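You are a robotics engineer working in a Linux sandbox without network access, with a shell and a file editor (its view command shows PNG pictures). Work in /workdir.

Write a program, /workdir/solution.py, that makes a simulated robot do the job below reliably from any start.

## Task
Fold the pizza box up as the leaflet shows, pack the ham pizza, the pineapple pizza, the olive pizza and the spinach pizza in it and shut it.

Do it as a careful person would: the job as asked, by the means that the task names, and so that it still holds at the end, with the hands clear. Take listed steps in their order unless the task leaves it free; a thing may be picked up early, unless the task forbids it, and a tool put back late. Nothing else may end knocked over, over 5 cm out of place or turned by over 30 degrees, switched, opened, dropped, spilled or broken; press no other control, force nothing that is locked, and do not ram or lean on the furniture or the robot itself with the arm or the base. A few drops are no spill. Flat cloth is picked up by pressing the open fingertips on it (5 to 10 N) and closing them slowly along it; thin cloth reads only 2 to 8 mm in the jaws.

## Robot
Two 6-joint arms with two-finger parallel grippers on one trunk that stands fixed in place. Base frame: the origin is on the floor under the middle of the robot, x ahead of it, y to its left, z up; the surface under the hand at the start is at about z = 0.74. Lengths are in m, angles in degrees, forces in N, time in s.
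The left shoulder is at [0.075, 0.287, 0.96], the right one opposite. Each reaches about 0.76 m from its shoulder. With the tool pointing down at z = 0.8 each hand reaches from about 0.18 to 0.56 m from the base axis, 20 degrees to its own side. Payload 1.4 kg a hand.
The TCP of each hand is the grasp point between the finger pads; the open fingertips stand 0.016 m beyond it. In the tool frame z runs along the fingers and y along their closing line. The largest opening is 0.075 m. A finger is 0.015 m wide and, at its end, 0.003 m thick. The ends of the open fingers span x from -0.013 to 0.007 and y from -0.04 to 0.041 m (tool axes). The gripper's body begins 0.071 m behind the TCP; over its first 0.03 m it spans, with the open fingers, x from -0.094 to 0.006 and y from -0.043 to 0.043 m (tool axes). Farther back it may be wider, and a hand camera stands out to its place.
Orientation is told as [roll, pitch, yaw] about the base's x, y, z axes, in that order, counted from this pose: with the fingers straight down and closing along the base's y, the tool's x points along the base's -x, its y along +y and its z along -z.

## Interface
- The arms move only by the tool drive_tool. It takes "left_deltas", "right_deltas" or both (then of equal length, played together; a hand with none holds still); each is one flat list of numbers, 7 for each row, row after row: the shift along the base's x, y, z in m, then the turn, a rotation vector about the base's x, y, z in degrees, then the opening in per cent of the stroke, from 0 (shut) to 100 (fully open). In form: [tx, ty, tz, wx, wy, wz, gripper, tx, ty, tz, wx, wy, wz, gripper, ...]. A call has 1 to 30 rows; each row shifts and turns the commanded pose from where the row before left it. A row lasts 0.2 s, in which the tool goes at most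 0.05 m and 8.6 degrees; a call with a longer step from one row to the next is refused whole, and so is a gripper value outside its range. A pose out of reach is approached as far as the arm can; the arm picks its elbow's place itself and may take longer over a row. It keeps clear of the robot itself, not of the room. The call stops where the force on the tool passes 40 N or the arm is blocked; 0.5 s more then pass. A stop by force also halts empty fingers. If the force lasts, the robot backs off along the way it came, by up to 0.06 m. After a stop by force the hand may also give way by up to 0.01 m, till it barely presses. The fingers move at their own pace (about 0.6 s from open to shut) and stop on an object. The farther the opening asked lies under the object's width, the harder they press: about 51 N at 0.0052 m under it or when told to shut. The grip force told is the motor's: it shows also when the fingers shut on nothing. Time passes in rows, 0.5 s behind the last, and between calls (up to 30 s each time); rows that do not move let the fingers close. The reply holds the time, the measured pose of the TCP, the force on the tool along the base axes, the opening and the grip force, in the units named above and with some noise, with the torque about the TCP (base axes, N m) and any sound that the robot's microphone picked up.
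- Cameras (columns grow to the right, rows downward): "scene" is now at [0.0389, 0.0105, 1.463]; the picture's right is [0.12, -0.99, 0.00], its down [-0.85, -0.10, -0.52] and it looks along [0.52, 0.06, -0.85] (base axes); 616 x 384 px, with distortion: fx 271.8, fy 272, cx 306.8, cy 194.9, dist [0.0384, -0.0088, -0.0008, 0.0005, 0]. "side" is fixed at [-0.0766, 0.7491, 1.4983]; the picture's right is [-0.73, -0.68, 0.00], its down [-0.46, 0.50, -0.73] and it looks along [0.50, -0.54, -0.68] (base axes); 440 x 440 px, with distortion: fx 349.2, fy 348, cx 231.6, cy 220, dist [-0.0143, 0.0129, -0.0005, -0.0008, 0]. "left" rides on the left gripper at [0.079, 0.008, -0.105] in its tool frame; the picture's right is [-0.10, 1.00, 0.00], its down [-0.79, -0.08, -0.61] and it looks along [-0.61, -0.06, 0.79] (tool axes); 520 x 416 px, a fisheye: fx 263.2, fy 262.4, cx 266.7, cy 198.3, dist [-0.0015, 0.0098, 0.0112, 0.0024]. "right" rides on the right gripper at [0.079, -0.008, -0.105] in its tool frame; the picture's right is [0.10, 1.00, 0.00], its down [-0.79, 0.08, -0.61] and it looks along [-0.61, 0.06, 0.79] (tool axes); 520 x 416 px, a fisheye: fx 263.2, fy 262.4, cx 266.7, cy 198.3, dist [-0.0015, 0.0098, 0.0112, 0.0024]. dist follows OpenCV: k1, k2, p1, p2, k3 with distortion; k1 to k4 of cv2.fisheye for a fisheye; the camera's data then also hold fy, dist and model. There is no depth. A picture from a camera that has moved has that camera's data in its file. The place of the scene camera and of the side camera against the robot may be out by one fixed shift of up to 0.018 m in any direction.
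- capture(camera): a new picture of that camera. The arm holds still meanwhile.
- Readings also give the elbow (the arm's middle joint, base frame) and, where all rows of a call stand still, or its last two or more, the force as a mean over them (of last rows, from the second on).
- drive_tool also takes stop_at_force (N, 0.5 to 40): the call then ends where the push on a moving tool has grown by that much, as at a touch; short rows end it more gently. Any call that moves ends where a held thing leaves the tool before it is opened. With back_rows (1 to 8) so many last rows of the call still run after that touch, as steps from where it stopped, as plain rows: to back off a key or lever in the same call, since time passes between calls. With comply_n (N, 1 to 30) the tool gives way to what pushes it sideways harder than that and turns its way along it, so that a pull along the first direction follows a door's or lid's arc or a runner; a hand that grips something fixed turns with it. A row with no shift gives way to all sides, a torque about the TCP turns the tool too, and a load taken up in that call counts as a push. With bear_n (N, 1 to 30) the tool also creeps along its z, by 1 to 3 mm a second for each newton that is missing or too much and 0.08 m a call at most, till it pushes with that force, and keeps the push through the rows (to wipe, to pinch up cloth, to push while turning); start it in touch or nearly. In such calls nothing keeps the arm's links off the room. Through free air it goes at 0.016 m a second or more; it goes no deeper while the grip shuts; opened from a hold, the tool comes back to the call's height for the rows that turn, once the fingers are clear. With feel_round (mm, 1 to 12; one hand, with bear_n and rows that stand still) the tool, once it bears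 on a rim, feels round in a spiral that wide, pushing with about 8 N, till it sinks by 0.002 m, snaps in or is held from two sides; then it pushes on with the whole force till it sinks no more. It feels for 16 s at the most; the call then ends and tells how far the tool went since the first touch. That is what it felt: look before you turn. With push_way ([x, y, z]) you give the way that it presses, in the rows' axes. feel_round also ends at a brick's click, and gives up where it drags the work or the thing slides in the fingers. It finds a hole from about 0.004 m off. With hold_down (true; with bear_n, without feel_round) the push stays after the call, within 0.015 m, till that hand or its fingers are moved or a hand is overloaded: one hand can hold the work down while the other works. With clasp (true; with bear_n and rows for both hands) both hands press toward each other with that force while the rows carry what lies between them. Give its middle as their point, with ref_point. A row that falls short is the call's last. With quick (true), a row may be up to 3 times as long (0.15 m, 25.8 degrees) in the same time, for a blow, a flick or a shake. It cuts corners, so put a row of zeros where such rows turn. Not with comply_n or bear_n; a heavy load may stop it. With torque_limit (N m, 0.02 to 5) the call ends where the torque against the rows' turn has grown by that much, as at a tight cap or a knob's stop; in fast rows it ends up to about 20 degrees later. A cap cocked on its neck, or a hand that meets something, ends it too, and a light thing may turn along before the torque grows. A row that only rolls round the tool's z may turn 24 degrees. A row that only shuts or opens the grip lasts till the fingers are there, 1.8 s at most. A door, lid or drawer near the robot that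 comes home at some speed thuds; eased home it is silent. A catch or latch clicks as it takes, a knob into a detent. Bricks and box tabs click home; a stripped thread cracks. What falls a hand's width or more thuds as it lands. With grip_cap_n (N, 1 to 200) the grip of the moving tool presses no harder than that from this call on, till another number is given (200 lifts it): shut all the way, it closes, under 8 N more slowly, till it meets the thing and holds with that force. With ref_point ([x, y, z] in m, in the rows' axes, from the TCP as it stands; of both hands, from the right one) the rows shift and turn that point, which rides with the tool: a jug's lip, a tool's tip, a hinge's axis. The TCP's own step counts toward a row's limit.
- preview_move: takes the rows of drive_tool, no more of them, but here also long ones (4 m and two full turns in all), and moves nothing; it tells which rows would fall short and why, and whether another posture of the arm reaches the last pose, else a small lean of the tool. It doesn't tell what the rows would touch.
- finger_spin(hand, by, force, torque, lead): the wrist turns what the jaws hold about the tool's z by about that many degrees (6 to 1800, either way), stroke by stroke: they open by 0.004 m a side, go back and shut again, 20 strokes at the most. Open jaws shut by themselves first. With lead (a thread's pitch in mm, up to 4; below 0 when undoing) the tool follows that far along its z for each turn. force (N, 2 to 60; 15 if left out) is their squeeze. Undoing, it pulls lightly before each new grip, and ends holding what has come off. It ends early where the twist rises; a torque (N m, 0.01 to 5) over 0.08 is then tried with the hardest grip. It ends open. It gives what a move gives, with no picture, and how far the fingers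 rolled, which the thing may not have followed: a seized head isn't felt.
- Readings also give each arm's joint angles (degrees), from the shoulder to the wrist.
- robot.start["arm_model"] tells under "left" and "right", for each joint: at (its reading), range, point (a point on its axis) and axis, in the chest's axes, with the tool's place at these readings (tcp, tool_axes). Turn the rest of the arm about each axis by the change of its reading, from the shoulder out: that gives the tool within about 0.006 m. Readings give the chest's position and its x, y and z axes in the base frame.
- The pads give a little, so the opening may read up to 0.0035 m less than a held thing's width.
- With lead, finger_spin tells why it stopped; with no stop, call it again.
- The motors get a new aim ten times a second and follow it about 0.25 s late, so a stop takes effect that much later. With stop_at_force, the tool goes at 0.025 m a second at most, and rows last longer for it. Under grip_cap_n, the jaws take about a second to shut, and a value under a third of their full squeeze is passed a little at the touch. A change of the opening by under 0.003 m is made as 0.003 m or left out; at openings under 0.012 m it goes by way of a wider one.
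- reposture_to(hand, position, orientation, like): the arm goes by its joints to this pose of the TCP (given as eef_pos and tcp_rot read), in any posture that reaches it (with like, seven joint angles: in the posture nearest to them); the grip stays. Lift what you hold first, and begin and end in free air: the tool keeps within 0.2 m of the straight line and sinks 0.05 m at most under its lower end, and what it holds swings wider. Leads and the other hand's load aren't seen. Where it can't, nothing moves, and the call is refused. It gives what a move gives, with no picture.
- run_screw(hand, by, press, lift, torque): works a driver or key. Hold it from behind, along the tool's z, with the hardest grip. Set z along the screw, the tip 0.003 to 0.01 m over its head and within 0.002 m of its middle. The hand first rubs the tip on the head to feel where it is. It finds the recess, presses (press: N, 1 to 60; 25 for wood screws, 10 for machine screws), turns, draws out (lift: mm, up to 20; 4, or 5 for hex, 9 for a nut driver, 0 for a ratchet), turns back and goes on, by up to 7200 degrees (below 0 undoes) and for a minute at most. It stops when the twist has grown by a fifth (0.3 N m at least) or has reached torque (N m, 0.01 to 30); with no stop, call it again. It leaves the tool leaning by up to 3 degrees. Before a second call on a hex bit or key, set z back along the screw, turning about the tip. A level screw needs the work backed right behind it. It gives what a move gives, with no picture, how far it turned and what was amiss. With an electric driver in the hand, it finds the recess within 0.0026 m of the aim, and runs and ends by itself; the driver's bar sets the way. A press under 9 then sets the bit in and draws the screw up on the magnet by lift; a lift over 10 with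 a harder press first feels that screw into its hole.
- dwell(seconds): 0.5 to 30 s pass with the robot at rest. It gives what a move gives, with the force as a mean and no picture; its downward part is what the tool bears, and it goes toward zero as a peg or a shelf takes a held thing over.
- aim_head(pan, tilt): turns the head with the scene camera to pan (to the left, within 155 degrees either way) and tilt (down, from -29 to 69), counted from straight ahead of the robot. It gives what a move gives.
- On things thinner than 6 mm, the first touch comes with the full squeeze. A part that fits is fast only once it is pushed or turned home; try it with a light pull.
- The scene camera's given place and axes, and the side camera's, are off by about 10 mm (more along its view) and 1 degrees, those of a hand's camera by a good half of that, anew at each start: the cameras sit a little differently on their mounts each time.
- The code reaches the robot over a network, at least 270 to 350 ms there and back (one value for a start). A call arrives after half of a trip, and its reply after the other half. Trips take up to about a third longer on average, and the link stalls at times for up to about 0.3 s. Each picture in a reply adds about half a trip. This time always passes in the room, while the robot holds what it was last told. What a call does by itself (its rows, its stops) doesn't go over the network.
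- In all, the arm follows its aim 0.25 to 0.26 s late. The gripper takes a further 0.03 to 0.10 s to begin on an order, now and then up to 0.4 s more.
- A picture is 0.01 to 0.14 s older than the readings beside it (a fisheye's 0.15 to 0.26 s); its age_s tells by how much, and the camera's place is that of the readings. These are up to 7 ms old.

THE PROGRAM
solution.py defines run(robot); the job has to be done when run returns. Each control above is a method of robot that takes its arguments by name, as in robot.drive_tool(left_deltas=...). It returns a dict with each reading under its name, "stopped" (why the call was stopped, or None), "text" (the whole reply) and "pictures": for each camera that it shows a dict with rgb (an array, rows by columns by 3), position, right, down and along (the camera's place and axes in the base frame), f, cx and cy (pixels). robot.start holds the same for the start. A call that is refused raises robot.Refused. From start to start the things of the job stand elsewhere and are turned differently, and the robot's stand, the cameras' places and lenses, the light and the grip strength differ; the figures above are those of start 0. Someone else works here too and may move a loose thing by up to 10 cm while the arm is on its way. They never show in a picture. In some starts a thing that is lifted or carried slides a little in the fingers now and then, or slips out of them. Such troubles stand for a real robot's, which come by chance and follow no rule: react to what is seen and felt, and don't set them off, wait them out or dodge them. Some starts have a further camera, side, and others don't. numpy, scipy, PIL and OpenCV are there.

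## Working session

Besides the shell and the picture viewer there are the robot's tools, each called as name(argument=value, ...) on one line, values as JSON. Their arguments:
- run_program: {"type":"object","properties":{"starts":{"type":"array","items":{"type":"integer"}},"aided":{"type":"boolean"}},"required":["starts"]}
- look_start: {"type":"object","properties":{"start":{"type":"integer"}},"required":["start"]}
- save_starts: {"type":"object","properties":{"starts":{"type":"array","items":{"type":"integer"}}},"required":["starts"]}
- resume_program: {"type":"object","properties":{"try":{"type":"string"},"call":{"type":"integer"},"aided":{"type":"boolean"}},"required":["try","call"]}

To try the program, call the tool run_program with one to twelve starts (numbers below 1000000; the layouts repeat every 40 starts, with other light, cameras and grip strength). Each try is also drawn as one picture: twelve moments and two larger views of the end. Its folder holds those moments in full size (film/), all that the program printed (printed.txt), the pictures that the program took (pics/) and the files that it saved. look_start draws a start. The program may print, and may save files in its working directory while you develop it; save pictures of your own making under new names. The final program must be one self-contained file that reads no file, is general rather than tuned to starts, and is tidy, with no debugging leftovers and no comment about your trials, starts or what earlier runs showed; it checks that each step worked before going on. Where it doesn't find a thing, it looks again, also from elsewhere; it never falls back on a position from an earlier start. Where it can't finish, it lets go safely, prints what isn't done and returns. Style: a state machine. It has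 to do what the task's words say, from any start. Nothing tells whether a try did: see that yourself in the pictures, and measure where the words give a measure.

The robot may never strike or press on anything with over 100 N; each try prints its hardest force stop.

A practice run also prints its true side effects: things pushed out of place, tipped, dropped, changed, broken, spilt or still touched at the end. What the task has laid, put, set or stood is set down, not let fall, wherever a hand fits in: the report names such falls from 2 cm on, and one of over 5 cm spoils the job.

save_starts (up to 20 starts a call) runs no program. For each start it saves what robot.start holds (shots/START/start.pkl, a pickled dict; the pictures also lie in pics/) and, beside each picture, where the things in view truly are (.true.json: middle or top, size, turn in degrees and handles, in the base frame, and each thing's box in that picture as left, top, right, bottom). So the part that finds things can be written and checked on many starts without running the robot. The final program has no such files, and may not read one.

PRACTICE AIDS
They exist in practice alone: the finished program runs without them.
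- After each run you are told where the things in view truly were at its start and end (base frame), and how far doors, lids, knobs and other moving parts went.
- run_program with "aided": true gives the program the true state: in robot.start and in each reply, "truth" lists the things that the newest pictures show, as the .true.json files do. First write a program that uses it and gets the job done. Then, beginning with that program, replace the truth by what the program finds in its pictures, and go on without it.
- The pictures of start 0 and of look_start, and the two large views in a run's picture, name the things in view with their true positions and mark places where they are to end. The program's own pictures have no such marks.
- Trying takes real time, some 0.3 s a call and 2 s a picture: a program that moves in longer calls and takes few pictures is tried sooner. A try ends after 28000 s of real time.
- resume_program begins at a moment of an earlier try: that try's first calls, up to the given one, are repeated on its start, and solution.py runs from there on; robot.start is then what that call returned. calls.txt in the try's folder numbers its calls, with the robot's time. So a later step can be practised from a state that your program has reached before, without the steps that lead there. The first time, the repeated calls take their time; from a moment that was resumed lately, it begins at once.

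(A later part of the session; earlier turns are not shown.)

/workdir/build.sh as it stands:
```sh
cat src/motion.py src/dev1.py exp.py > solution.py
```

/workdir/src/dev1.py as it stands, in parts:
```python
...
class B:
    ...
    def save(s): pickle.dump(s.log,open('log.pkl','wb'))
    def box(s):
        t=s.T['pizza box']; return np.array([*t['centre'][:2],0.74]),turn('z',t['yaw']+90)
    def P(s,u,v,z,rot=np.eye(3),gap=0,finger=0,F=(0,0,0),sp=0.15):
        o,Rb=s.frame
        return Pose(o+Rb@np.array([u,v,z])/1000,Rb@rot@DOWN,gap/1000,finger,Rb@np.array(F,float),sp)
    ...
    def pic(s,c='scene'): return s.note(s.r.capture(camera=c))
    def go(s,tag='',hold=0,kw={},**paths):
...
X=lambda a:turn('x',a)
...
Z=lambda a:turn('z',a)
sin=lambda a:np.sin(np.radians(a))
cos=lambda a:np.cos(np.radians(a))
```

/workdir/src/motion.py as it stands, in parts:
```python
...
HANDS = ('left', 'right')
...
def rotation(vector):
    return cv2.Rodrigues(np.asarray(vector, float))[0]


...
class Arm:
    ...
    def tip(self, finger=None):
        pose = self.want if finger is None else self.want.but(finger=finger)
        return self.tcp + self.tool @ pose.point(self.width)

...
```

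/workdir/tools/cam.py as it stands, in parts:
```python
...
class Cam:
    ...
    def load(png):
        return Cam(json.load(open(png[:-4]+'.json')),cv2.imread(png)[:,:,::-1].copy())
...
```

View /workdir/start0/pics/000_side.png

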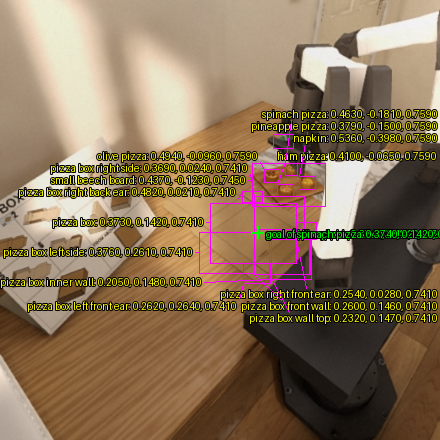

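View /workdir/start0/pics/000_scene.png

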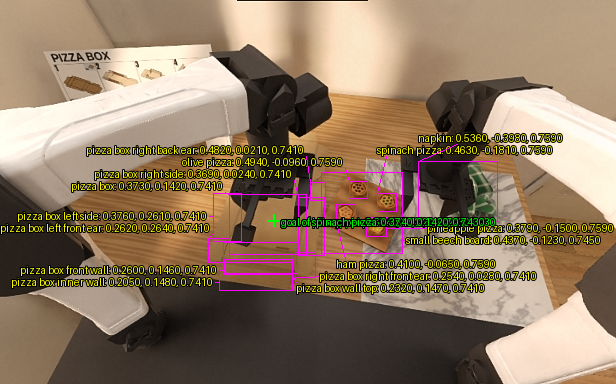

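```bash
cd /workdir && ls tmp pics | head -80 && python3 -c "
import json
t=json.load(open('shots/0/pics/'+sorted(__import__('os').listdir('shots/0/pics'))[0]))
print(t if not isinstance(t,list) else t[:2])
" ; ls shots/0 shots/0/pics; cat tools/cam.py tools/lay.py tools/mont.py
```

```text
pics:

tmp:
m.png
m2.png
{'position': [0.1802, 0.0964, 1.1099], 'right': [0.1075, 0.9941, -0.011], 'down': [0.786, -0.0783, 0.6132], 'along': [0.6088, -0.0745, -0.7899], 'f': 263.2, 'cx': 266.7, 'cy': 198.3, 'fy': 262.4, 'dist': [-0.0015, 0.0098, 0.0112, 0.0024], 'model': 'fisheye', 'age_s': 0.212}
shots/0:
pics
start.pkl

shots/0/pics:
000_left.json
000_left.png
000_left.true.json
000_right.json
000_right.png
000_right.true.json
000_scene.json
000_scene.png
000_scene.true.json
000_side.json
000_side.png
000_side.true.json
import numpy as np, cv2, json
class Cam:
    def __init__(s,d,rgb=None):
        s.p=np.array(d['position'],float); s.R=np.array([d['right'],d['down'],d['along']],float)
        U,_,V=np.linalg.svd(s.R); s.R=U@V
        s.K=np.array([[d['f'],0,d['cx']],[0,d['fy'],d['cy']],[0,0,1.]]); s.D=np.array(d['dist'],float); s.fish=d['model']=='fisheye'
        s.rgb=rgb if rgb is not None else d.get('rgb')
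    @staticmethod
    def load(png):
        return Cam(json.load(open(png[:-4]+'.json')),cv2.imread(png)[:,:,::-1].copy())
    def proj(s,P):
        P=np.asarray(P,float); q=(P-s.p)@s.R.T
        x,y,z=q[...,0],q[...,1],q[...,2]
        if s.fish:
            r=np.hypot(x,y)+1e-12; t=np.arctan2(r,z); k=s.D
            td=t*(1+k[0]*t**2+k[1]*t**4+k[2]*t**6+k[3]*t**8); u=x/r*td; v=y/r*td
        else:
            z=np.maximum(z,1e-3);a=x/z;b=y/z;r2=a*a+b*b;k=s.D;f=1+k[0]*r2+k[1]*r2**2+k[4]*r2**3
            u=a*f+2*k[2]*a*b+k[3]*(r2+2*a*a); v=b*f+k[2]*(r2+2*b*b)+2*k[3]*a*b
        return np.stack([u*s.K[0,0]+s.K[0,2],v*s.K[1,1]+s.K[1,2]],-1)
    def ray(s,uv):
        uv=np.asarray(uv,float).reshape(-1,1,2)
        n=(cv2.fisheye.undistortPoints(uv,s.K,s.D) if s.fish else cv2.undistortPoints(uv,s.K,s.D)).reshape(-1,2)
        d=np.c_[n,np.ones(len(n))]@s.R
        return d/np.linalg.norm(d,axis=1)[:,None]
    def onz(s,uv,z):
        d=s.ray(uv); return s.p+d*((z-s.p[2])/d[:,2])[:,None]
    def plane(s,o,a,b,w,h):
        j,i=np.meshgrid(np.arange(w),np.arange(h))
        P=np.asarray(o)+j[...,None]*np.asarray(a)+i[...,None]*np.asarray(b)
        uv=s.proj(P).astype(np.float32)
        return cv2.remap(s.rgb,uv[...,0],uv[...,1],cv2.INTER_CUBIC)
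import json,glob,pickle,sys,numpy as np,cv2
sys.path.insert(0,'tools')
from cam import *
from mont import mont
def truth(s):
    T={}
    for f in glob.glob(f'shots/{s}/pics/*.true.json'):
        for t in json.load(open(f))['things']: T[t['name']]=t
    return T
if __name__=='__main__':
  ims=[]
  for s in range(40):
    T=truth(s); b=T['pizza box']
    P={n.split()[0]:t for n,t in T.items() if n.endswith(' pizza')}
    c=np.mean([t['centre'] for t in P.values()],0)
    a=np.radians(b['yaw']+90); R=np.array([[np.cos(a),np.sin(a)],[-np.sin(a),np.cos(a)]])
    by=P['ham']['yaw'] if 'ham' in P else 0
    cor=[c[:2]+0.1343*np.array([np.cos(np.radians(by+45+90*k)),np.sin(np.radians(by+45+90*k))]) for k in range(4)]
    print(s,b['centre'][:2],b['yaw']+90,'board',c[:2].round(2),len(P),'ymax %.2f'%max(p[1] for p in cor),'gap %.3f'%(-max((R@(p-b['centre'][:2]))[1] for p in cor)-0.142),T.get('box leaflet',{}).get('centre',''),end=' || ' if s%2==0 else '\n')
    cam=Cam.load(f'shots/{s}/pics/000_scene.png')
    im=cam.plane([0.95,0.75,0.74],[0,-0.005,0],[-0.005,0,0],260,180)[:,:,::-1].copy()
    px=lambda p:(int((0.75-p[1])/0.005),int((0.95-p[0])/0.005))
    pts=[np.array(b['centre'][:2])+R.T@np.array(q) for q in [(-.19,.09),(-.144,.09),(-.144,.142),(.14,.142),(.305,.13),(.343,.09),(.343,-.09),(.305,-.13),(.14,-.142),(-.144,-.142),(-.144,-.09),(-.19,-.09)]]
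    cv2.polylines(im,[np.array([px(p) for p in pts])],True,(255,0,0)); cv2.polylines(im,[np.array([px(p) for p in cor])],True,(0,0,255))
    cv2.line(im,px((0,0)),px((1,0)),(0,255,0)); cv2.line(im,px((.155,1)),px((.155,-1)),(0,255,0))
    ims.append(im)
  mont(ims,'tmp/m.png',7,1)
import sys,cv2,numpy as np
def mont(files,out,cols=3,scale=1.0,labels=None):
    ims=[cv2.imread(f) if isinstance(f,str) else f for f in files]
    ims=[cv2.resize(i,None,fx=scale,fy=scale,interpolation=cv2.INTER_CUBIC if scale>1 else cv2.INTER_AREA) for i in ims]
    h=max(i.shape[0] for i in ims); w=max(i.shape[1] for i in ims)
    rows=(len(ims)+cols-1)//cols
    M=np.zeros((rows*h,cols*w,3),np.uint8)
    for k,i in enumerate(ims):
        r,c=divmod(k,cols); M[r*h:r*h+i.shape[0],c*w:c*w+i.shape[1]]=i
        lab=labels[k] if labels else (files[k][-28:] if isinstance(files[k],str) else str(k))
        cv2.putText(M,lab,(c*w+3,r*h+14),cv2.FONT_HERSHEY_SIMPLEX,0.45,(0,0,0),3)
        cv2.putText(M,lab,(c*w+3,r*h+14),cv2.FONT_HERSHEY_SIMPLEX,0.45,(0,255,255),1)
    cv2.imwrite(out,M)
if __name__=='__main__':
    mont(sys.argv[4:],sys.argv[1],int(sys.argv[2]),float(sys.argv[3]))
```

```bash
cd /workdir && python3 -c "
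import json
t=json.load(open('shots/0/pics/000_scene.true.json'))
for x in t['things']: print(x)
print({k:v for k,v in t.items() if k!='things'})
"; ls runs/003_start0/pics runs/004_start0/pics runs/005_start0/pics; cat runs/015_start0/printed.txt | tail -20
```

```text
{'name': 'pizza box', 'centre': [0.373, 0.142, 0.741], 'size': [0.188, 0.178, 0.003], 'yaw': -92.0, 'tilt': 0, 'foot_top_z': [0.74, 0.743], 'box': [229, 194, 306, 254]}
{'name': 'ham pizza', 'centre': [0.41, -0.065, 0.759], 'size': [0.052, 0.052, 0.018], 'yaw': 70.0, 'tilt': 0, 'foot_top_z': [0.75, 0.768], 'box': [336, 204, 355, 222]}
{'name': 'pizza box inside', 'top': [0.374, 0.142, 0.743], 'size': [0.161, 0.141], 'yaw': -92.0}
{'name': 'pineapple pizza', 'centre': [0.379, -0.15, 0.759], 'size': [0.052, 0.052, 0.018], 'yaw': 140.0, 'tilt': 0, 'foot_top_z': [0.75, 0.768], 'box': [366, 217, 386, 236]}
{'name': 'olive pizza', 'centre': [0.494, -0.096, 0.759], 'size': [0.052, 0.052, 0.018], 'yaw': -150.0, 'tilt': 0, 'foot_top_z': [0.75, 0.768], 'box': [349, 181, 367, 198]}
{'name': 'spinach pizza', 'centre': [0.463, -0.181, 0.759], 'size': [0.052, 0.052, 0.018], 'yaw': -80.0, 'tilt': 0, 'foot_top_z': [0.75, 0.768], 'box': [377, 193, 396, 211]}
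{'name': 'small beech board', 'centre': [0.437, -0.123, 0.745], 'size': [0.19, 0.19, 0.01], 'yaw': 70.0, 'tilt': 0, 'foot_top_z': [0.74, 0.75], 'box': [321, 172, 402, 253]}
{'name': 'pizza box right front ear', 'centre': [0.254, 0.028, 0.741], 'handles': [[0.232, 0.033, 0.741]], 'moves': 'turns', 'axis': [0.03, 1.0, 0.0], 'pivot': [0.283, 0.026, 0.741], 'now': -0.0, 'shut_open': [90.0, 0.0], 'box': [295, 252, 315, 277]}
{'name': 'pizza box front wall', 'centre': [0.26, 0.146, 0.741], 'moves': 'turns', 'axis': [0.03, 1.0, 0.0], 'pivot': [0.284, 0.145, 0.741], 'now': -0.0, 'shut_open': [90.0, 0.0], 'box': [223, 242, 297, 273]}
{'name': 'pizza box wall top', 'centre': [0.232, 0.147, 0.741], 'moves': 'turns', 'axis': [0.03, 1.0, 0.0], 'pivot': [0.236, 0.147, 0.741], 'now': -0.0, 'shut_open': [90.0, 0.0], 'box': [224, 259, 292, 274]}
{'name': 'pizza box inner wall', 'centre': [0.205, 0.148, 0.741], 'handles': [[0.19, 0.148, 0.741]], 'moves': 'turns', 'axis': [0.03, 1.0, 0.0], 'pivot': [0.229, 0.147, 0.741], 'now': 0.0, 'shut_open': [90.0, 0.0], 'box': [219, 262, 292, 290]}
{'name': 'pizza box right side', 'centre': [0.369, 0.024, 0.741], 'moves': 'turns', 'axis': [-1.0, 0.03, 0.0], 'pivot': [0.37, 0.048, 0.741], 'now': 0.0, 'shut_open': [90.0, 0.0], 'box': [298, 197, 324, 255]}
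{'name': 'pizza box left front ear', 'centre': [0.262, 0.264, 0.741], 'handles': [[0.239, 0.255, 0.741]], 'moves': 'turns', 'axis': [0.03, 1.0, 0.0], 'pivot': [0.291, 0.264, 0.741], 'now': -0.0, 'shut_open': [90.0, 0.0], 'box': [208, 238, 229, 262]}
{'name': 'pizza box left side', 'centre': [0.376, 0.261, 0.741], 'moves': 'turns', 'axis': [1.0, -0.03, 0.0], 'pivot': [0.376, 0.236, 0.741], 'now': 0.0, 'shut_open': [90.0, 0.0], 'box': [213, 193, 241, 241]}
{'name': 'napkin', 'centre': [0.536, -0.398, 0.759], 'corners': [[0.454, -0.36, 0.762], [0.455, -0.478, 0.741], [0.66, -0.479, 0.741], [0.617, -0.27, 0.741]], 'top_z': 0.804, 'own_corners': [[0.519, -0.476, 0.741], [0.457, -0.378, 0.741], [0.627, -0.301, 0.741], [0.66, -0.479, 0.741]], 'lies_open': 0.32, 'box': [418, 161, 497, 221]}
{'name': 'pizza box right back ear', 'centre': [0.482, 0.021, 0.741], 'handles': [[0.502, 0.025, 0.741]], 'moves': 'turns', 'axis': [-0.03, -1.0, 0.0], 'pivot': [0.455, 0.021, 0.741], 'now': 0.0, 'shut_open': [90.0, 0.0], 'box': [310, 182, 325, 200]}
{'time_s': 0.0}
runs/003_start0/pics:
000_left.json
000_left.png
000_right.json
000_right.png
000_scene.json
000_scene.png
000_side.json
000_side.png
004_scene.json
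004_scene.png
007_scene.json
007_scene.png
009_left.json
009_left.png
012_left.json
012_left.png
014_left.json
014_left.png
017_left.json
017_left.png

runs/004_start0/pics:
000_left.json
000_left.png
000_right.json
000_right.png
000_scene.json
000_scene.png
000_side.json
000_side.png
005_left.json
005_left.png
008_left.json
008_left.png
012_left.json
012_left.png
015_left.json
015_left.png
019_left.json
019_left.png
023_left.json
023_left.png
027_left.json
027_left.png
030_left.json
030_left.png

runs/005_start0/pics:
000_left.json
000_left.png
000_right.json
000_right.png
000_scene.json
000_scene.png
000_side.json
000_side.png
041_right.json
041_right.png
042_left.json
042_left.png
046_right.json
046_right.png
047_left.json
047_left.png
051_right.json
051_right.png
052_left.json
052_left.png
056_right.json
056_right.png
057_left.json
057_left.png
061_right.json
061_right.png
062_left.json
062_left.png
066_right.json
066_right.png
067_left.json
067_left.png
071_right.json
071_right.png
072_left.json
072_left.png
076_right.json
076_right.png
077_left.json
077_left.png
26 push L[-14 65 33] e[-4 -3 0] F[-5 -6 3] w0 | 373 142 741 -1 ls=134 
27 off L[-4 133 35] e[6 -2 0] F[4 2 -1] w0 | 373 142 741 -1 ls=75 
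28 push L[-15 65 34] e[-5 -3 1] F[-5 -5 1] w0 | 373 142 741 -1 ls=134 
29 off L[-5 136 34] e[5 1 -1] F[6 3 -2] w0 | 373 142 741 -1 ls=76 
30 push L[-13 65 34] e[-3 -3 1] F[-4 -6 3] w0 | 373 142 741 -1 ls=134 
32 off L[-6 134 36] e[4 0 1] F[7 2 -2] w0 | 373 143 741 -1 ls=79 
33 push L[-16 62 29] e[-6 1 7] F[-2 -5 -7] w0 | 373 143 741 -1 lbe=-10 lfe=-10 ls=140 
34 off L[-7 138 35] e[3 4 -5] F[5 1 -1] w0 | 373 143 741 -1 ls=80 
35 push L[-16 58 26] e[-6 -3 12] F[0 -6 -16] w0 | 373 143 741 -1 lbe=-21 lfe=-21 ls=145 
36 off L[-7 140 34] e[3 6 -6] F[5 2 -2] w0 | 373 143 741 -1 lbe=-10 lfe=-10 ls=83 
37 push L[-16 59 21] e[-6 -2 13] F[-1 -7 -20] w0 | 373 143 741 -1 lbe=-34 lfe=-34 ls=149 
39 off L[-6 140 35] e[4 6 -5] F[6 2 -1] w0 | 373 143 741 -1 lbe=-34 lfe=-34 ls=88 
```

```bash
cd /workdir && python3 tools/mont.py tmp/m.png 2 1.5 runs/003_start0/pics/004_scene.png runs/003_start0/pics/007_scene.png runs/003_start0/pics/009_left.png runs/003_start0/pics/012_left.png
```

```text
(no output)
```

View /workdir/tmp/m.png

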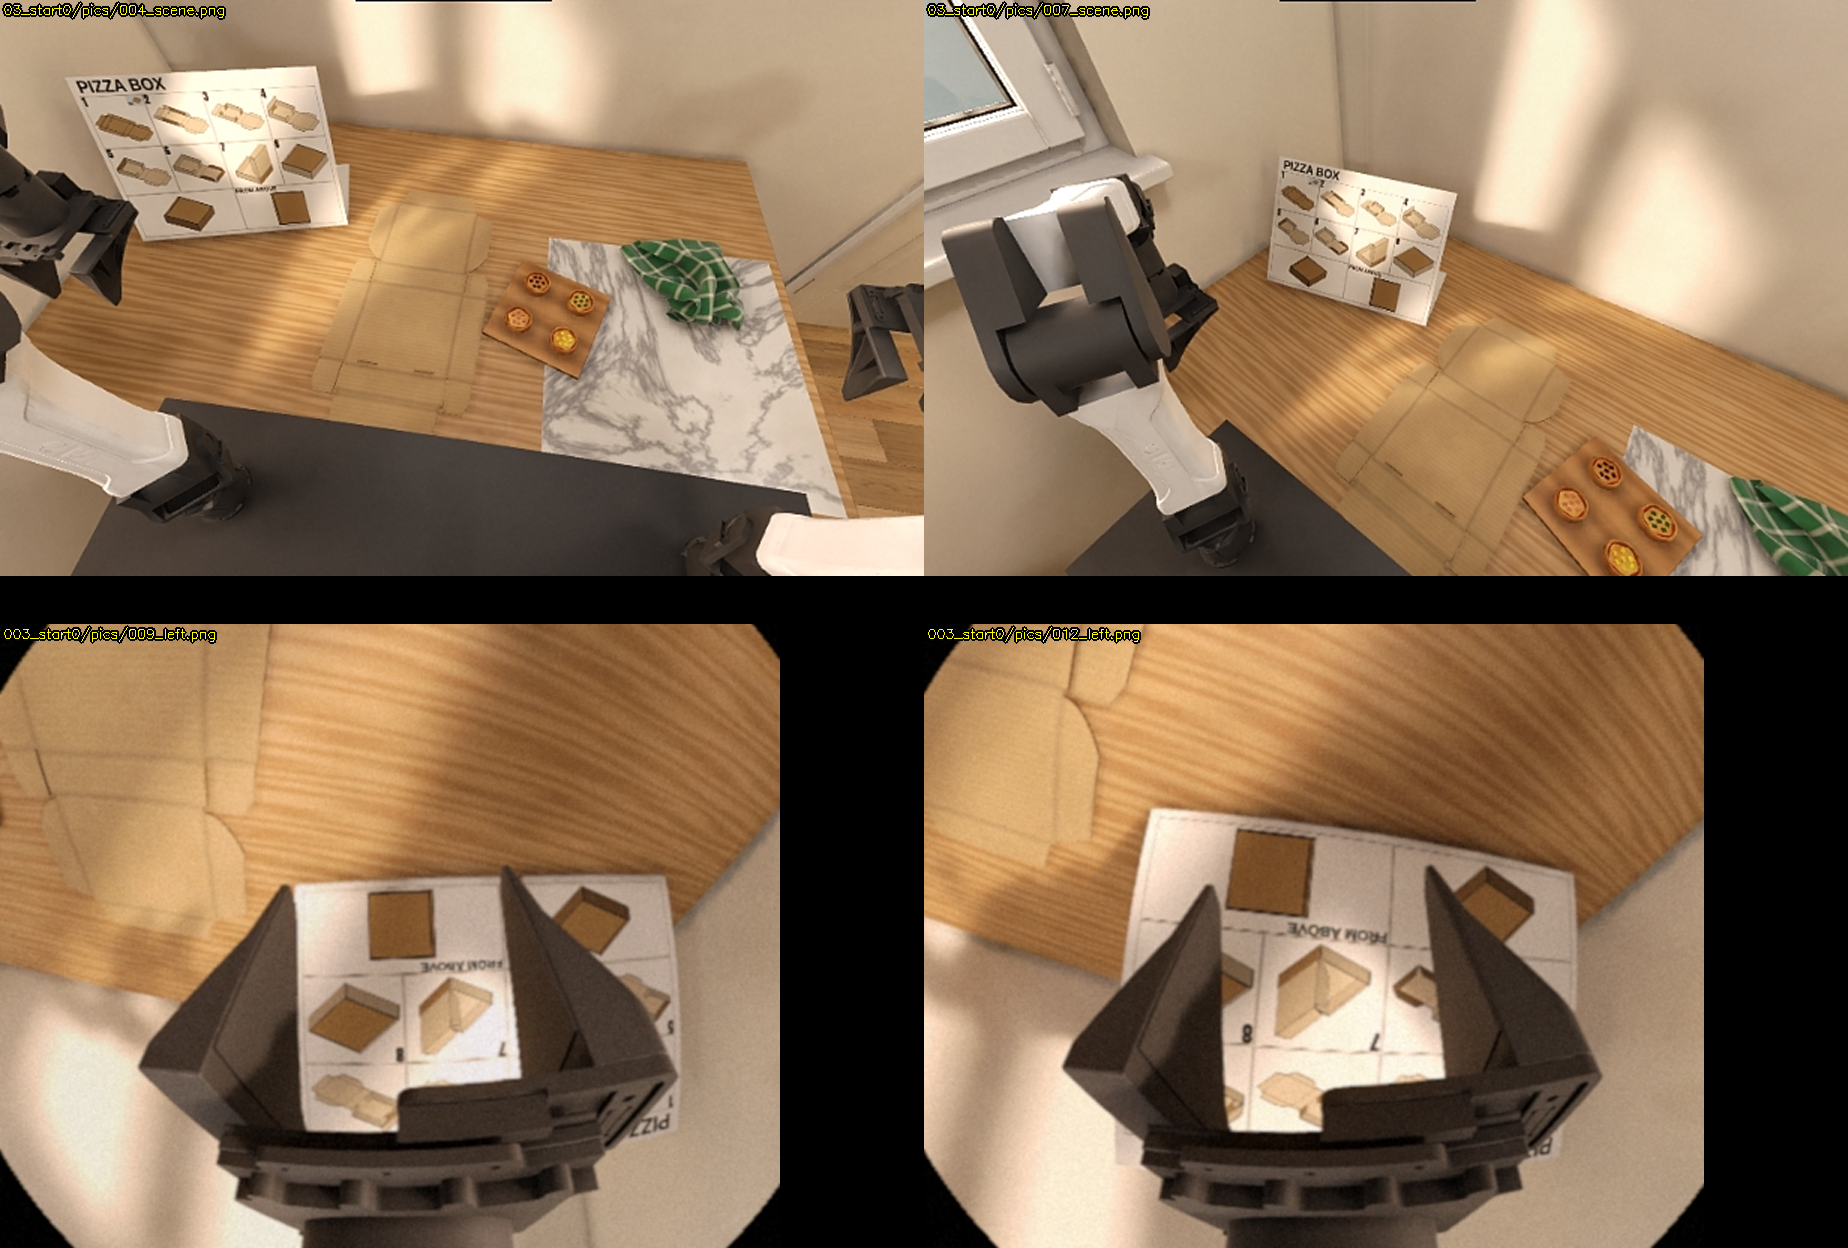

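```bash
cd /workdir && python3 tools/lay.py | cut -c1-200
```

```text
0 [0.373, 0.142] -2.0 board [ 0.44 -0.12] 4 ymax -0.00 gap 0.001  || 1 [0.412, 0.193] -12.0 board [ 0.47 -0.1 ] 4 ymax 0.00 gap 0.014 
2 [0.351, 0.068] 4.0 board [ 0.44 -0.19] 4 ymax -0.08 gap 0.021  || 3 [0.411, 0.162] -8.0 board [ 0.53 -0.15] 4 ymax -0.05 gap 0.043 
4 [0.371, 0.069] -8.0 board [ 0.42 -0.23] 4 ymax -0.13 gap 0.051  || 5 [0.323, 0.174] -9.0 board [ 0.36 -0.13] 4 ymax -0.02 gap 0.052 
6 [0.351, 0.187] -5.0 board [ 0.39 -0.1 ] 4 ymax 0.01 gap 0.025  || 7 [0.293, 0.25] -6.0 board [ 0.46 -0.08] 4 ymax 0.06 gap 0.033 
8 [0.388, 0.05] 8.0 board [ 0.45 -0.22] 4 ymax -0.09 gap 0.017  || 9 [0.292, 0.205] -14.0 board [ 0.45 -0.13] 4 ymax -0.03 gap 0.027 
10 [0.345, 0.14] -27.0 board [ 0.35 -0.21] 4 ymax -0.11 gap 0.041  || 11 [0.374, 0.179] -16.0 board [ 0.39 -0.17] 4 ymax -0.07 gap 0.067 
12 [0.364, 0.24] 4.0 board [ 0.44 -0.05] 4 ymax 0.04 gap 0.057  || 13 [0.342, 0.167] -10.0 board [ 0.38 -0.1 ] 4 ymax 0.02 gap 0.009 
14 [0.369, 0.044] 19.0 board [ 0.4  -0.23] 4 ymax -0.11 gap 0.031  || 15 [0.431, 0.226] 7.0 board [ 0.41 -0.09] 4 ymax 0.01 gap 0.077 
16 [0.41, 0.139] 2.0 board [ 0.54 -0.14] 4 ymax -0.03 gap 0.026  || 17 [0.33, 0.206] 4.0 board [ 0.36 -0.06] 4 ymax 0.04 gap 0.019 
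18 [0.393, 0.075] -2.0 board [ 0.44 -0.2 ] 4 ymax -0.10 gap 0.032  || 19 [0.441, 0.204] 3.0 board [ 0.49 -0.13] 4 ymax -0.01 gap 0.079 
20 [0.394, 0.307] -8.0 board [ 0.48 -0.03] 4 ymax 0.08 gap 0.062  || 21 [0.322, 0.116] -8.0 board [ 0.42 -0.16] 4 ymax -0.03 gap -0.014 
22 [0.36, 0.225] 6.0 board [ 0.4  -0.04] 4 ymax 0.05 gap 0.027  || 23 [0.298, 0.182] 2.0 board [ 0.37 -0.08] 4 ymax 0.02 gap 0.020 
24 [0.331, 0.151] -17.0 board [ 0.47 -0.17] 4 ymax -0.04 gap 0.007  || 25 [0.383, 0.164] -2.0 board [ 0.5  -0.14] 4 ymax -0.02 gap 0.036 
26 [0.379, 0.2] -16.0 board [ 0.53 -0.14] 4 ymax -0.03 gap 0.019  || 27 [0.392, 0.043] 12.0 board [ 0.46 -0.21] 4 ymax -0.09 gap 0.011 
28 [0.43, 0.242] -12.0 board [ 0.47 -0.05] 4 ymax 0.06 gap 0.041  || 29 [0.302, 0.081] 24.0 board [ 0.36 -0.21] 4 ymax -0.12 gap 0.025 
30 [0.286, 0.196] -21.0 board [ 0.36 -0.14] 4 ymax -0.03 gap 0.014  || 31 [0.362, 0.171] -5.0 board [ 0.46 -0.12] 4 ymax 0.00 gap 0.022 
32 [0.34, 0.173] -16.0 board [ 0.42 -0.14] 4 ymax -0.02 gap 0.003  || 33 [0.349, 0.211] 0.0 board [ 0.36 -0.07] 4 ymax 0.03 gap 0.043 
34 [0.409, 0.198] -2.0 board [ 0.47 -0.07] 4 ymax 0.05 gap 0.008  || 35 [0.368, 0.163] -9.0 board [ 0.43 -0.18] 4 ymax -0.07 gap 0.063 
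36 [0.351, 0.16] -8.0 board [ 0.43 -0.09] 4 ymax 0.01 gap -0.004  || 37 [0.376, 0.083] -9.0 board [ 0.42 -0.19] 4 ymax -0.08 gap 0.003 
38 [0.353, 0.233] -15.0 board [ 0.5  -0.08] 4 ymax 0.03 gap 0.025  || 39 [0.296, 0.154] 13.0 board [ 0.31 -0.15] 4 ymax -0.05 gap 0.042 
```

View /workdir/tmp/m.png

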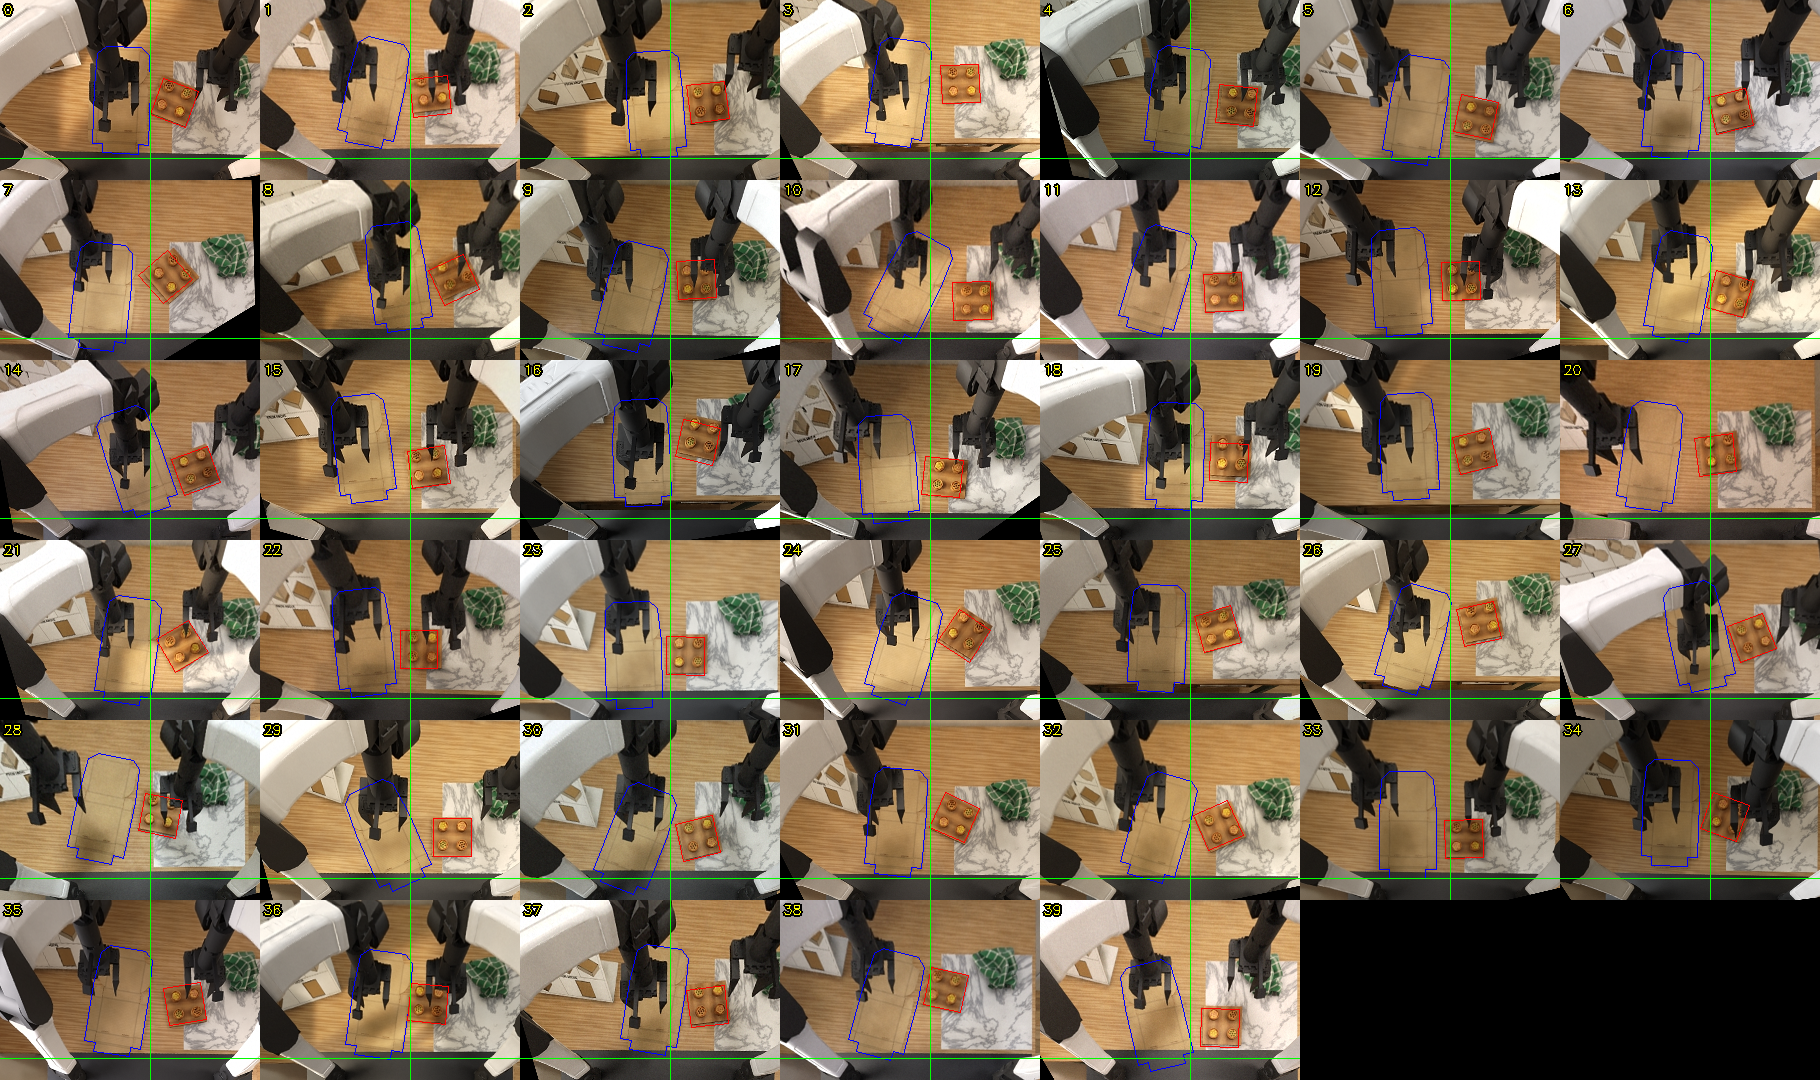

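```bash
cd /workdir && cat >> src/dev1.py <<'EOF'
def fold_path(b,hinge,n,W,yaw,finger,angles,N=18,T=4.5,tilt=13,gap=40,pitch=0,sp=0.06):
    """hinge (u,v) mm, n outward unit (u,v); returns poses along the arc"""
    n=np.array([*n,0.]); z=np.array([0,0,1.]); ax=np.cross(n,z)
    rot=rotation(-ax*np.radians(tilt))@rotation(n*np.radians(pitch))@Z(yaw)
    along=rotation(-ax*np.radians(tilt))@np.array([0,0,-1.])
    out=[]
    for th in angles:
        r=cos(th)*n+sin(th)*z; t=-sin(th)*n+cos(th)*z
        d=np.interp(th,[0,30,90],[1.5,1.5,12])
        p=np.array([*hinge,1.5])+(W*r+d*along if th<=90+tilt else (W-12)*r)-1.5*t*min(1,th/45)
        F=-np.interp(th,[0,15,45,70],[N,N,4,0])*r+T*t
        out.append(b.P(*p,rot,gap,finger,F,sp))
    return out
EOF
cat > exp.py <<'EOF'
def run(robot):
    b=B(robot,('014_start0',25)); b.frame=b.box(); P=b.P
    print([ (h,b.arms[h].tip()) for h in HANDS])
    b.go('up',left=P(-10,135,90,X(-35)),right=P(20,-20,70,X(30)))
    b.go('over',left=P(0,0,70,X(-30)),right=P(-60,-150,60,X(13),40,-1),hold=2)
    b.go('hold',left=[P(0,0,8,X(-30),sp=0.1),P(0,0,3,X(-30),F=(0,0,-18))],right=[P(-60,-150,5,X(13),40,-1,sp=0.1),P(-60,-150,0,X(13),40,-1,F=(0,0,-3))],hold=2)
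    b.pic('scene')
    f=lambda a:fold_path(b,(-60,-94),(0,-1),48,0,-1,a)
    p0=f([0])[0]
    print(p0.tool, P(0,0,0,X(13)).tool)
    b.go('edge',left=P(0,0,3,X(-30),F=(0,-5,-18)),right=[P(-60,-142,0,X(13),40,-1,F=(0,3,-3),sp=0.03),P(-60,-142,0,X(13),40,-1,F=(0,18,-2))],hold=1)
    for a in ([0,5,10],[20,30],[45,60],[75,90],[105,120],[135]):
        b.go('fold%d'%a[-1],right=f(a),hold=0)
    b.pic('scene')
    b.save()
EOF
python3 - <<'EOF'
import numpy as np
from scipy.spatial.transform import Rotation as R
n=np.array([0,-1,0.]);z=np.array([0,0,1.]);ax=np.cross(n,z);print(ax, R.from_rotvec(-ax*np.radians(13)).apply([0,0,-1]))
EOF
sh build.sh
```

```text
[-1.  0.  0.] [ 0.          0.22495105 -0.97437006]
```

resume_program(try="014_start0", call=25, aided=true)

```text
start 0: the program ran to its end; ended at 76 s after 12 calls; force stops 0; side effects: pizza box is still touched; picture: runs/016_start0/film.png
truly, at the start (base frame, m): pizza box middle [0.373, 0.142, 0.741], turned -92.0 degrees; ham pizza middle [0.41, -0.065, 0.759], turned 70.0 degrees; pizza box inside top [0.374, 0.142, 0.743], turned -92.0 degrees; pineapple pizza middle [0.379, -0.15, 0.759], turned 140.0 degrees; olive pizza middle [0.494, -0.096, 0.759], turned -150.0 degrees; spinach pizza middle [0.463, -0.181, 0.759], turned -80.0 degrees; small beech board middle [0.437, -0.123, 0.745], turned 70.0 degrees; pizza box right front ear middle [0.254, 0.028, 0.741], turned to -0.0 degrees (shut 90.0, open 0.0); pizza box front wall middle [0.26, 0.146, 0.741], turned to -0.0 degrees (shut 90.0, open 0.0); pizza box wall top middle [0.232, 0.147, 0.741], turned to -0.0 degrees (shut 90.0, open 0.0); pizza box inner wall middle [0.205, 0.148, 0.741], turned to 0.0 degrees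 (shut 90.0, open 0.0); pizza box right side middle [0.369, 0.024, 0.741], turned to 0.0 degrees (shut 90.0, open 0.0); pizza box left front ear middle [0.262, 0.264, 0.741], turned to -0.0 degrees (shut 90.0, open 0.0); pizza box left side middle [0.376, 0.261, 0.741], turned to 0.0 degrees (shut 90.0, open 0.0); napkin middle [0.536, -0.398, 0.759], its own corners [[0.519, -0.476, 0.741], [0.457, -0.378, 0.741], [0.627, -0.301, 0.741], [0.66, -0.479, 0.741]], 32% lying open; pizza box right back ear middle [0.482, 0.021, 0.741], turned to 0.0 degrees (shut 90.0, open 0.0)
truly, at the end (base frame, m): pizza box middle [0.373, 0.145, 0.741], turned -93.0 degrees; ham pizza middle [0.41, -0.066, 0.759], turned 70.0 degrees; pizza box inside top [0.375, 0.145, 0.743], turned -93.0 degrees; pineapple pizza middle [0.379, -0.15, 0.759], turned 140.0 degrees; olive pizza middle [0.494, -0.097, 0.759], turned -150.0 degrees; spinach pizza middle [0.463, -0.181, 0.759], turned -80.0 degrees; pizza box front wall middle [0.26, 0.151, 0.742], turned to 0.1 degrees (shut 90.0, open 0.0); pizza box left side middle [0.379, 0.246, 0.765], turned to 73.4 degrees (shut 90.0, open 0.0); pizza box wall top middle [0.233, 0.152, 0.742], turned to -0.0 degrees (shut 90.0, open 0.0); pizza box right side middle [0.368, 0.027, 0.741], turned to 0.0 degrees (shut 90.0, open 0.0); pizza box right front ear middle [0.253, 0.033, 0.742], turned to 0.0 degrees (shut 90.0, open 0.0); pizza box back wall middle [0.487, 0.14, 0.742], turned to 0.0 degrees (shut 90.0, open 0.0); pizza box inner wall middle [0.206, 0.154, 0.742], turned to -0.0 degrees (shut 90.0, open 0.0); pizza box left front ear middle [0.264, 0.252, 0.764], turned to -0.6 degrees (shut 90.0, open 0.0); pizza box right back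 ear middle [0.48, 0.022, 0.742], turned to 0.1 degrees (shut 90.0, open 0.0); pizza box lid middle [0.594, 0.134, 0.742], turned to -0.0 degrees (shut 90.0, open 0.0)
truly, parts that move: pizza box right front ear turns from 90 (shut) to 0 (open) degrees: -0 at the start, -0 to -0 on the way, 0 at the end; pizza box front wall turns from 90 (shut) to 0 (open) degrees: -0 at the start, -0 to 0.1 on the way, 0.1 at the end; pizza box wall top turns from 90 (shut) to 0 (open) degrees: -0 at the start, -0 to -0 on the way, -0 at the end; pizza box inner wall turns from 90 (shut) to 0 (open) degrees: 0 at the start, 0 to 0 on the way, -0 at the end; pizza box right side turns from 90 (shut) to 0 (open) degrees: 0 at the start, 0 to 0.4 on the way, 0 at the end; pizza box left front ear turns from 90 (shut) to 0 (open) degrees: -0 at the start, -0.6 to -0 on the way, -0.6 at the end; pizza box left side turns from 90 (shut) to 0 (open) degrees: 0 at the start, 0 to 73.6 on the way, 73.4 at the end; pizza box right back ear turns from 90 (shut) to 0 (open) degrees: 0 at the start, 0 to 0.1 on the way, 0.1 at the end
[('left', array([0.3728, 0.2792, 0.777 ])), ('right', array([0.3886, 0.1372, 0.7405]))]
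26 up L[-7 137 93] e[3 1 3] F[-4 -3 2] w0 R[26 -13 73] e[6 6 3] F[2 2 2] w0 | 373 141 741 -1 ls=74 
27 over L[0 1 69] e[0 0 -1] F[6 -1 -1] w0 R[-58 -149 57] e[2 0 -3] F[-7 -4 2] w40 | 373 141 741 -1 ls=74 
28 hold L[-5 5 1] e[-5 4 -2] F[0 -1 -23] w0 R[-65 -155 1] e[-5 -6 1] F[-2 -1 -10] w40 | 373 141 741 -1 ls=74 
[[-0.9998  0.017   0.0039]
 [ 0.0175  0.9742  0.2249]
 [ 0.      0.225  -0.9744]] [[-0.9998  0.017   0.0039]
 [ 0.0175  0.9742  0.2249]
 [ 0.      0.225  -0.9744]]
30 edge L[-5 4 2] e[-5 3 -1] F[-2 -7 -23] w0 R[-62 -136 3] e[-2 5 3] F[4 20 -4] w41 | 373 141 741 -1 ls=74 
STOP stopped in row 4 (right hand): the arm was blocked (hand on something outside); the commanded pose is now the measured one
31 fold10 R[-63 -120 8] e[0 0 0] F[-1 1 0] w40 | 373 142 741 -1 ls=74 ['stops so far: 1']
32 fold30 R[-36 -54 55] e[19 87 31] F[0 2 3] w40 | 373 145 741 -3 ls=73 ['stops so far: 1']
33 fold60 R[-43 -79 53] e[13 44 17] F[5 6 -1] w40 | 373 145 741 -3 ls=73 ['stops so far: 1']
34 fold90 R[-50 -60 52] e[7 38 14] F[6 8 0] w40 | 373 145 741 -3 ls=73 ['stops so far: 1']
35 fold120 R[-51 -52 39] e[6 30 5] F[5 8 0] w40 | 373 145 741 -3 ls=73 ['stops so far: 1']
36 fold135 R[-53 -53 28] e[5 22 0] F[5 8 -2] w40 | 373 145 741 -3 ls=73 ['stops so far: 1']
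```

```bash
cd /workdir && cat runs/013_start0/printed.txt | cut -c1-220; cat runs/014_start0/printed.txt | cut -c1-220; grep -n "^3[01] \|^ *3[01]" runs/016_start0/calls.txt | cut -c1-900; python3 - <<'EOF'
import pickle,numpy as np
L=pickle.load(open('runs/016_start0/log.pkl','rb'))
print(L[31][0]['text'])
for i in (28,30): print(i,L[i][1]['right']['aim'][0]-L[i][0]['right_eef_pos'],L[i][0]['right_tcp_rot'])
L=pickle.load(open('runs/014_start0/log.pkl','rb'))
for i in range(3,14):
    r,st=L[i]
    if 'left_eef_pos' in r:
        a=st['left']; a=a['aim'] if isinstance(a,dict) else a
        print(i,a[0]-r['left_eef_pos'],r['left_tcp_rot'])
EOF
```

```text
1 app L[1 201 99] e[1 1 -1] F[6 3 1] w75 R[18 -6 98] e[-2 -6 -2] F[8 6 0] w0 | 373 142 741 -2  
3 low L[-11 153 10] e[-1 1 -2] F[-1 -2 -2] w75 R[19 -1 12] e[-1 -1 0] F[-1 -1 -2] w0 | 373 142 741 -2  
4 press R[16 -5 1] e[-4 -5 -2] F[0 5 -20] w0 | 373 142 741 -2  
5 slide L[-12 136 0] e[-2 -6 0] F[-2 -13 -5] w75 | 373 142 741 -2  
6 lift10 L[-12 136 6] e[-2 -5 -3] F[1 -13 4] w75 | 373 142 741 -2 ls=6 
7 lift20 L[-12 135 10] e[-2 -4 -7] F[0 -14 5] w75 | 373 142 741 -2 ls=11 
8 lift30 L[-13 134 13] e[-3 -1 -11] F[1 -14 5] w75 | 373 142 741 -2 ls=15 
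9 lift40 L[-13 132 21] e[-3 1 -10] F[2 -12 4] w75 | 373 142 741 -2 ls=25 
10 lift50 L[-11 92 31] e[-1 -32 -6] F[0 0 3] w75 | 373 142 741 -2 ls=7 
11 lift60 L[-8 90 36] e[2 -28 -5] F[0 -2 3] w75 | 373 142 741 -2 ls=7 
12 lift75 L[-9 86 42] e[1 -20 -4] F[0 0 3] w75 | 373 142 741 -2 ls=7 
13 lift90 L[-9 80 44] e[1 -14 -4] F[2 -2 2] w75 | 373 142 741 -2 ls=7 
16 off L[-16 173 35] e[-6 3 0] F[0 -1 -1] w0 | 373 142 741 -2 ls=7 
17 wait | 373 142 741 -2 ls=7 
4 press R[15 -5 0] e[-5 -5 -3] F[0 6 -21] w0 | 373 142 741 -2  
5 slide L[-13 134 0] e[-3 -7 0] F[2 -18 -5] w75 | 373 143 741 -2  
6 lift10 L[-11 135 5] e[-3 -8 -3] F[2 -18 5] w75 | 373 141 741 -1 ls=5 
7 lift20 L[-11 133 12] e[-3 -7 -4] F[2 -20 4] w75 | 373 141 741 -1 ls=14 
8 lift28 L[-11 132 15] e[-3 -5 -8] F[1 -20 4] w75 | 373 141 741 -1 ls=17 
9 lift36 L[-11 131 19] e[-3 -3 -9] F[1 -20 2] w75 | 373 141 741 -1 ls=23 
10 off L[-1 170 2] e[6 3 -3] F[4 4 -2] w0 | 373 141 741 -1 ls=8 
11 wedge L[-8 138 3] e[0 9 0] F[-4 -10 1] w0 | 373 141 741 -1 ls=8 
12 up L[-8 136 7] e[0 13 -5] F[-1 -12 3] w0 | 373 141 741 -1 ls=12 
13 up L[-8 135 14] e[0 18 -8] F[-2 -13 3] w0 | 373 141 741 -1 ls=20 
14 up L[-8 132 20] e[0 25 -10] F[-3 -15 3] w0 | 373 141 741 -1 ls=28 
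15 up L[-7 120 27] e[1 24 -7] F[-4 -12 0] w0 | 373 141 741 -1 ls=46 
17 push L[-7 90 29] e[1 4 -4] F[-4 -9 3] w0 | 373 141 741 -1 ls=98 
18 off L[0 135 34] e[7 -1 -1] F[4 2 -2] w0 | 373 141 741 -1 ls=49 
19 push L[-12 76 33] e[-3 0 0] F[-2 -7 3] w0 | 373 141 741 -1 ls=120 
20 off L[2 138 35] e[10 2 0] F[4 3 -2] w0 | 373 141 741 -1 ls=61 
21 push L[-11 66 32] e[-2 0 -1] F[-5 -7 3] w0 | 373 141 741 -1 ls=134 
22 off L[0 135 34] e[8 -1 -1] F[5 2 -2] w0 | 373 141 741 -1 ls=69 
23 push L[-10 61 33] e[-1 4 0] F[-5 -10 1] w0 | 373 141 741 -1 lbe=-5 lfe=-5 ls=137 
24 off L[1 135 37] e[9 0 2] F[6 3 -1] w0 | 373 142 741 -1 ls=74 
25 wait | 373 142 741 -1 ls=74 
30:30 65.4 s drive_tool
31:31 67.6 s drive_tool
clock: 67.6
left_eef_pos: [0.3681, 0.1531, 0.7576]
left_tcp_rot: [-29.5, 1.2, -1.0]
left_wrist_force: [0.0, 1.3, 4.3]
left_moment: [0.06, -0.13, 0.02]
left_width: 0.0
left_grasp_force: 39.2
left_joint angles: [10.5, 39.7, 0.0, 112.2, 23.9, 60.8, 10.9]
left_elbow: [0.2448, 0.2661, 1.1629]
right_eef_pos: [0.307, 0.0195, 0.7636]
right_tcp_rot: [13.2, 0.4, -0.7]
right_wrist_force: [0.5, -0.9, -0.5]
right_moment: [0.04, -0.01, 0.04]
right_width: 0.0403
right_grasp_force: 0.7
right_joint angles: [43.9, 42.0, 0.0, 100.5, 28.4, 80.4, 45.4]
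right_elbow: [0.202, -0.1639, 1.156]
right joints allow a turn about the tool's z of: [70.0, -170.0]
chest position: [-0.0001, -0.0001, 0.96]
chest axes: [[1.0, 0.0001, 0.0001], [-0.0001, 1.0, 0.0], [-0.0001, 0.0, 1.0]]
head pan, tilt: [7.0, 58.6]
stops so far: 1
stopped in row 4 (right hand): the arm was blocked (hand on something outside); the commanded pose is now the measured one
28 [-0.00201859 -0.00381279 -0.01722702] [11.5, 0.9, -0.7]
30 [0.02469846 0.10233026 0.05066968] [14.0, 0.2, -1.0]
3 [-0.00444783 -0.00371788 -0.00574096] [-10.0, 0.3, -2.3]
4 [-0.00454783 -0.00361788 -0.00554096] [-10.0, 0.3, -2.2]
5 [-0.00931246 -0.072611    0.01228685] [-12.5, 0.7, -2.1]
6 [ 0.00376921 -0.07459277  0.0323201 ] [-12.6, 0.9, -2.3]
7 [ 0.00311119 -0.07685677  0.03206787] [-12.6, 0.8, -2.2]
8 [ 0.00294263 -0.07704166  0.03132113] [-12.6, 0.7, -2.3]
9 [ 0.00301054 -0.0759139   0.02810945] [-12.2, 0.8, -2.3]
10 [-0.00364879 -0.00113091 -0.00026178] [-48.3, -0.2, -1.0]
11 [ 0.00254513 -0.01077756  0.00419371] [-49.2, 0.0, -1.7]
12 [ 0.00027459 -0.02290938  0.01540733] [-48.0, -0.5, -2.0]
13 [-8.16489259e-05 -2.78695069e-02  1.87890800e-02] [-47.0, -0.7, -2.4]
```

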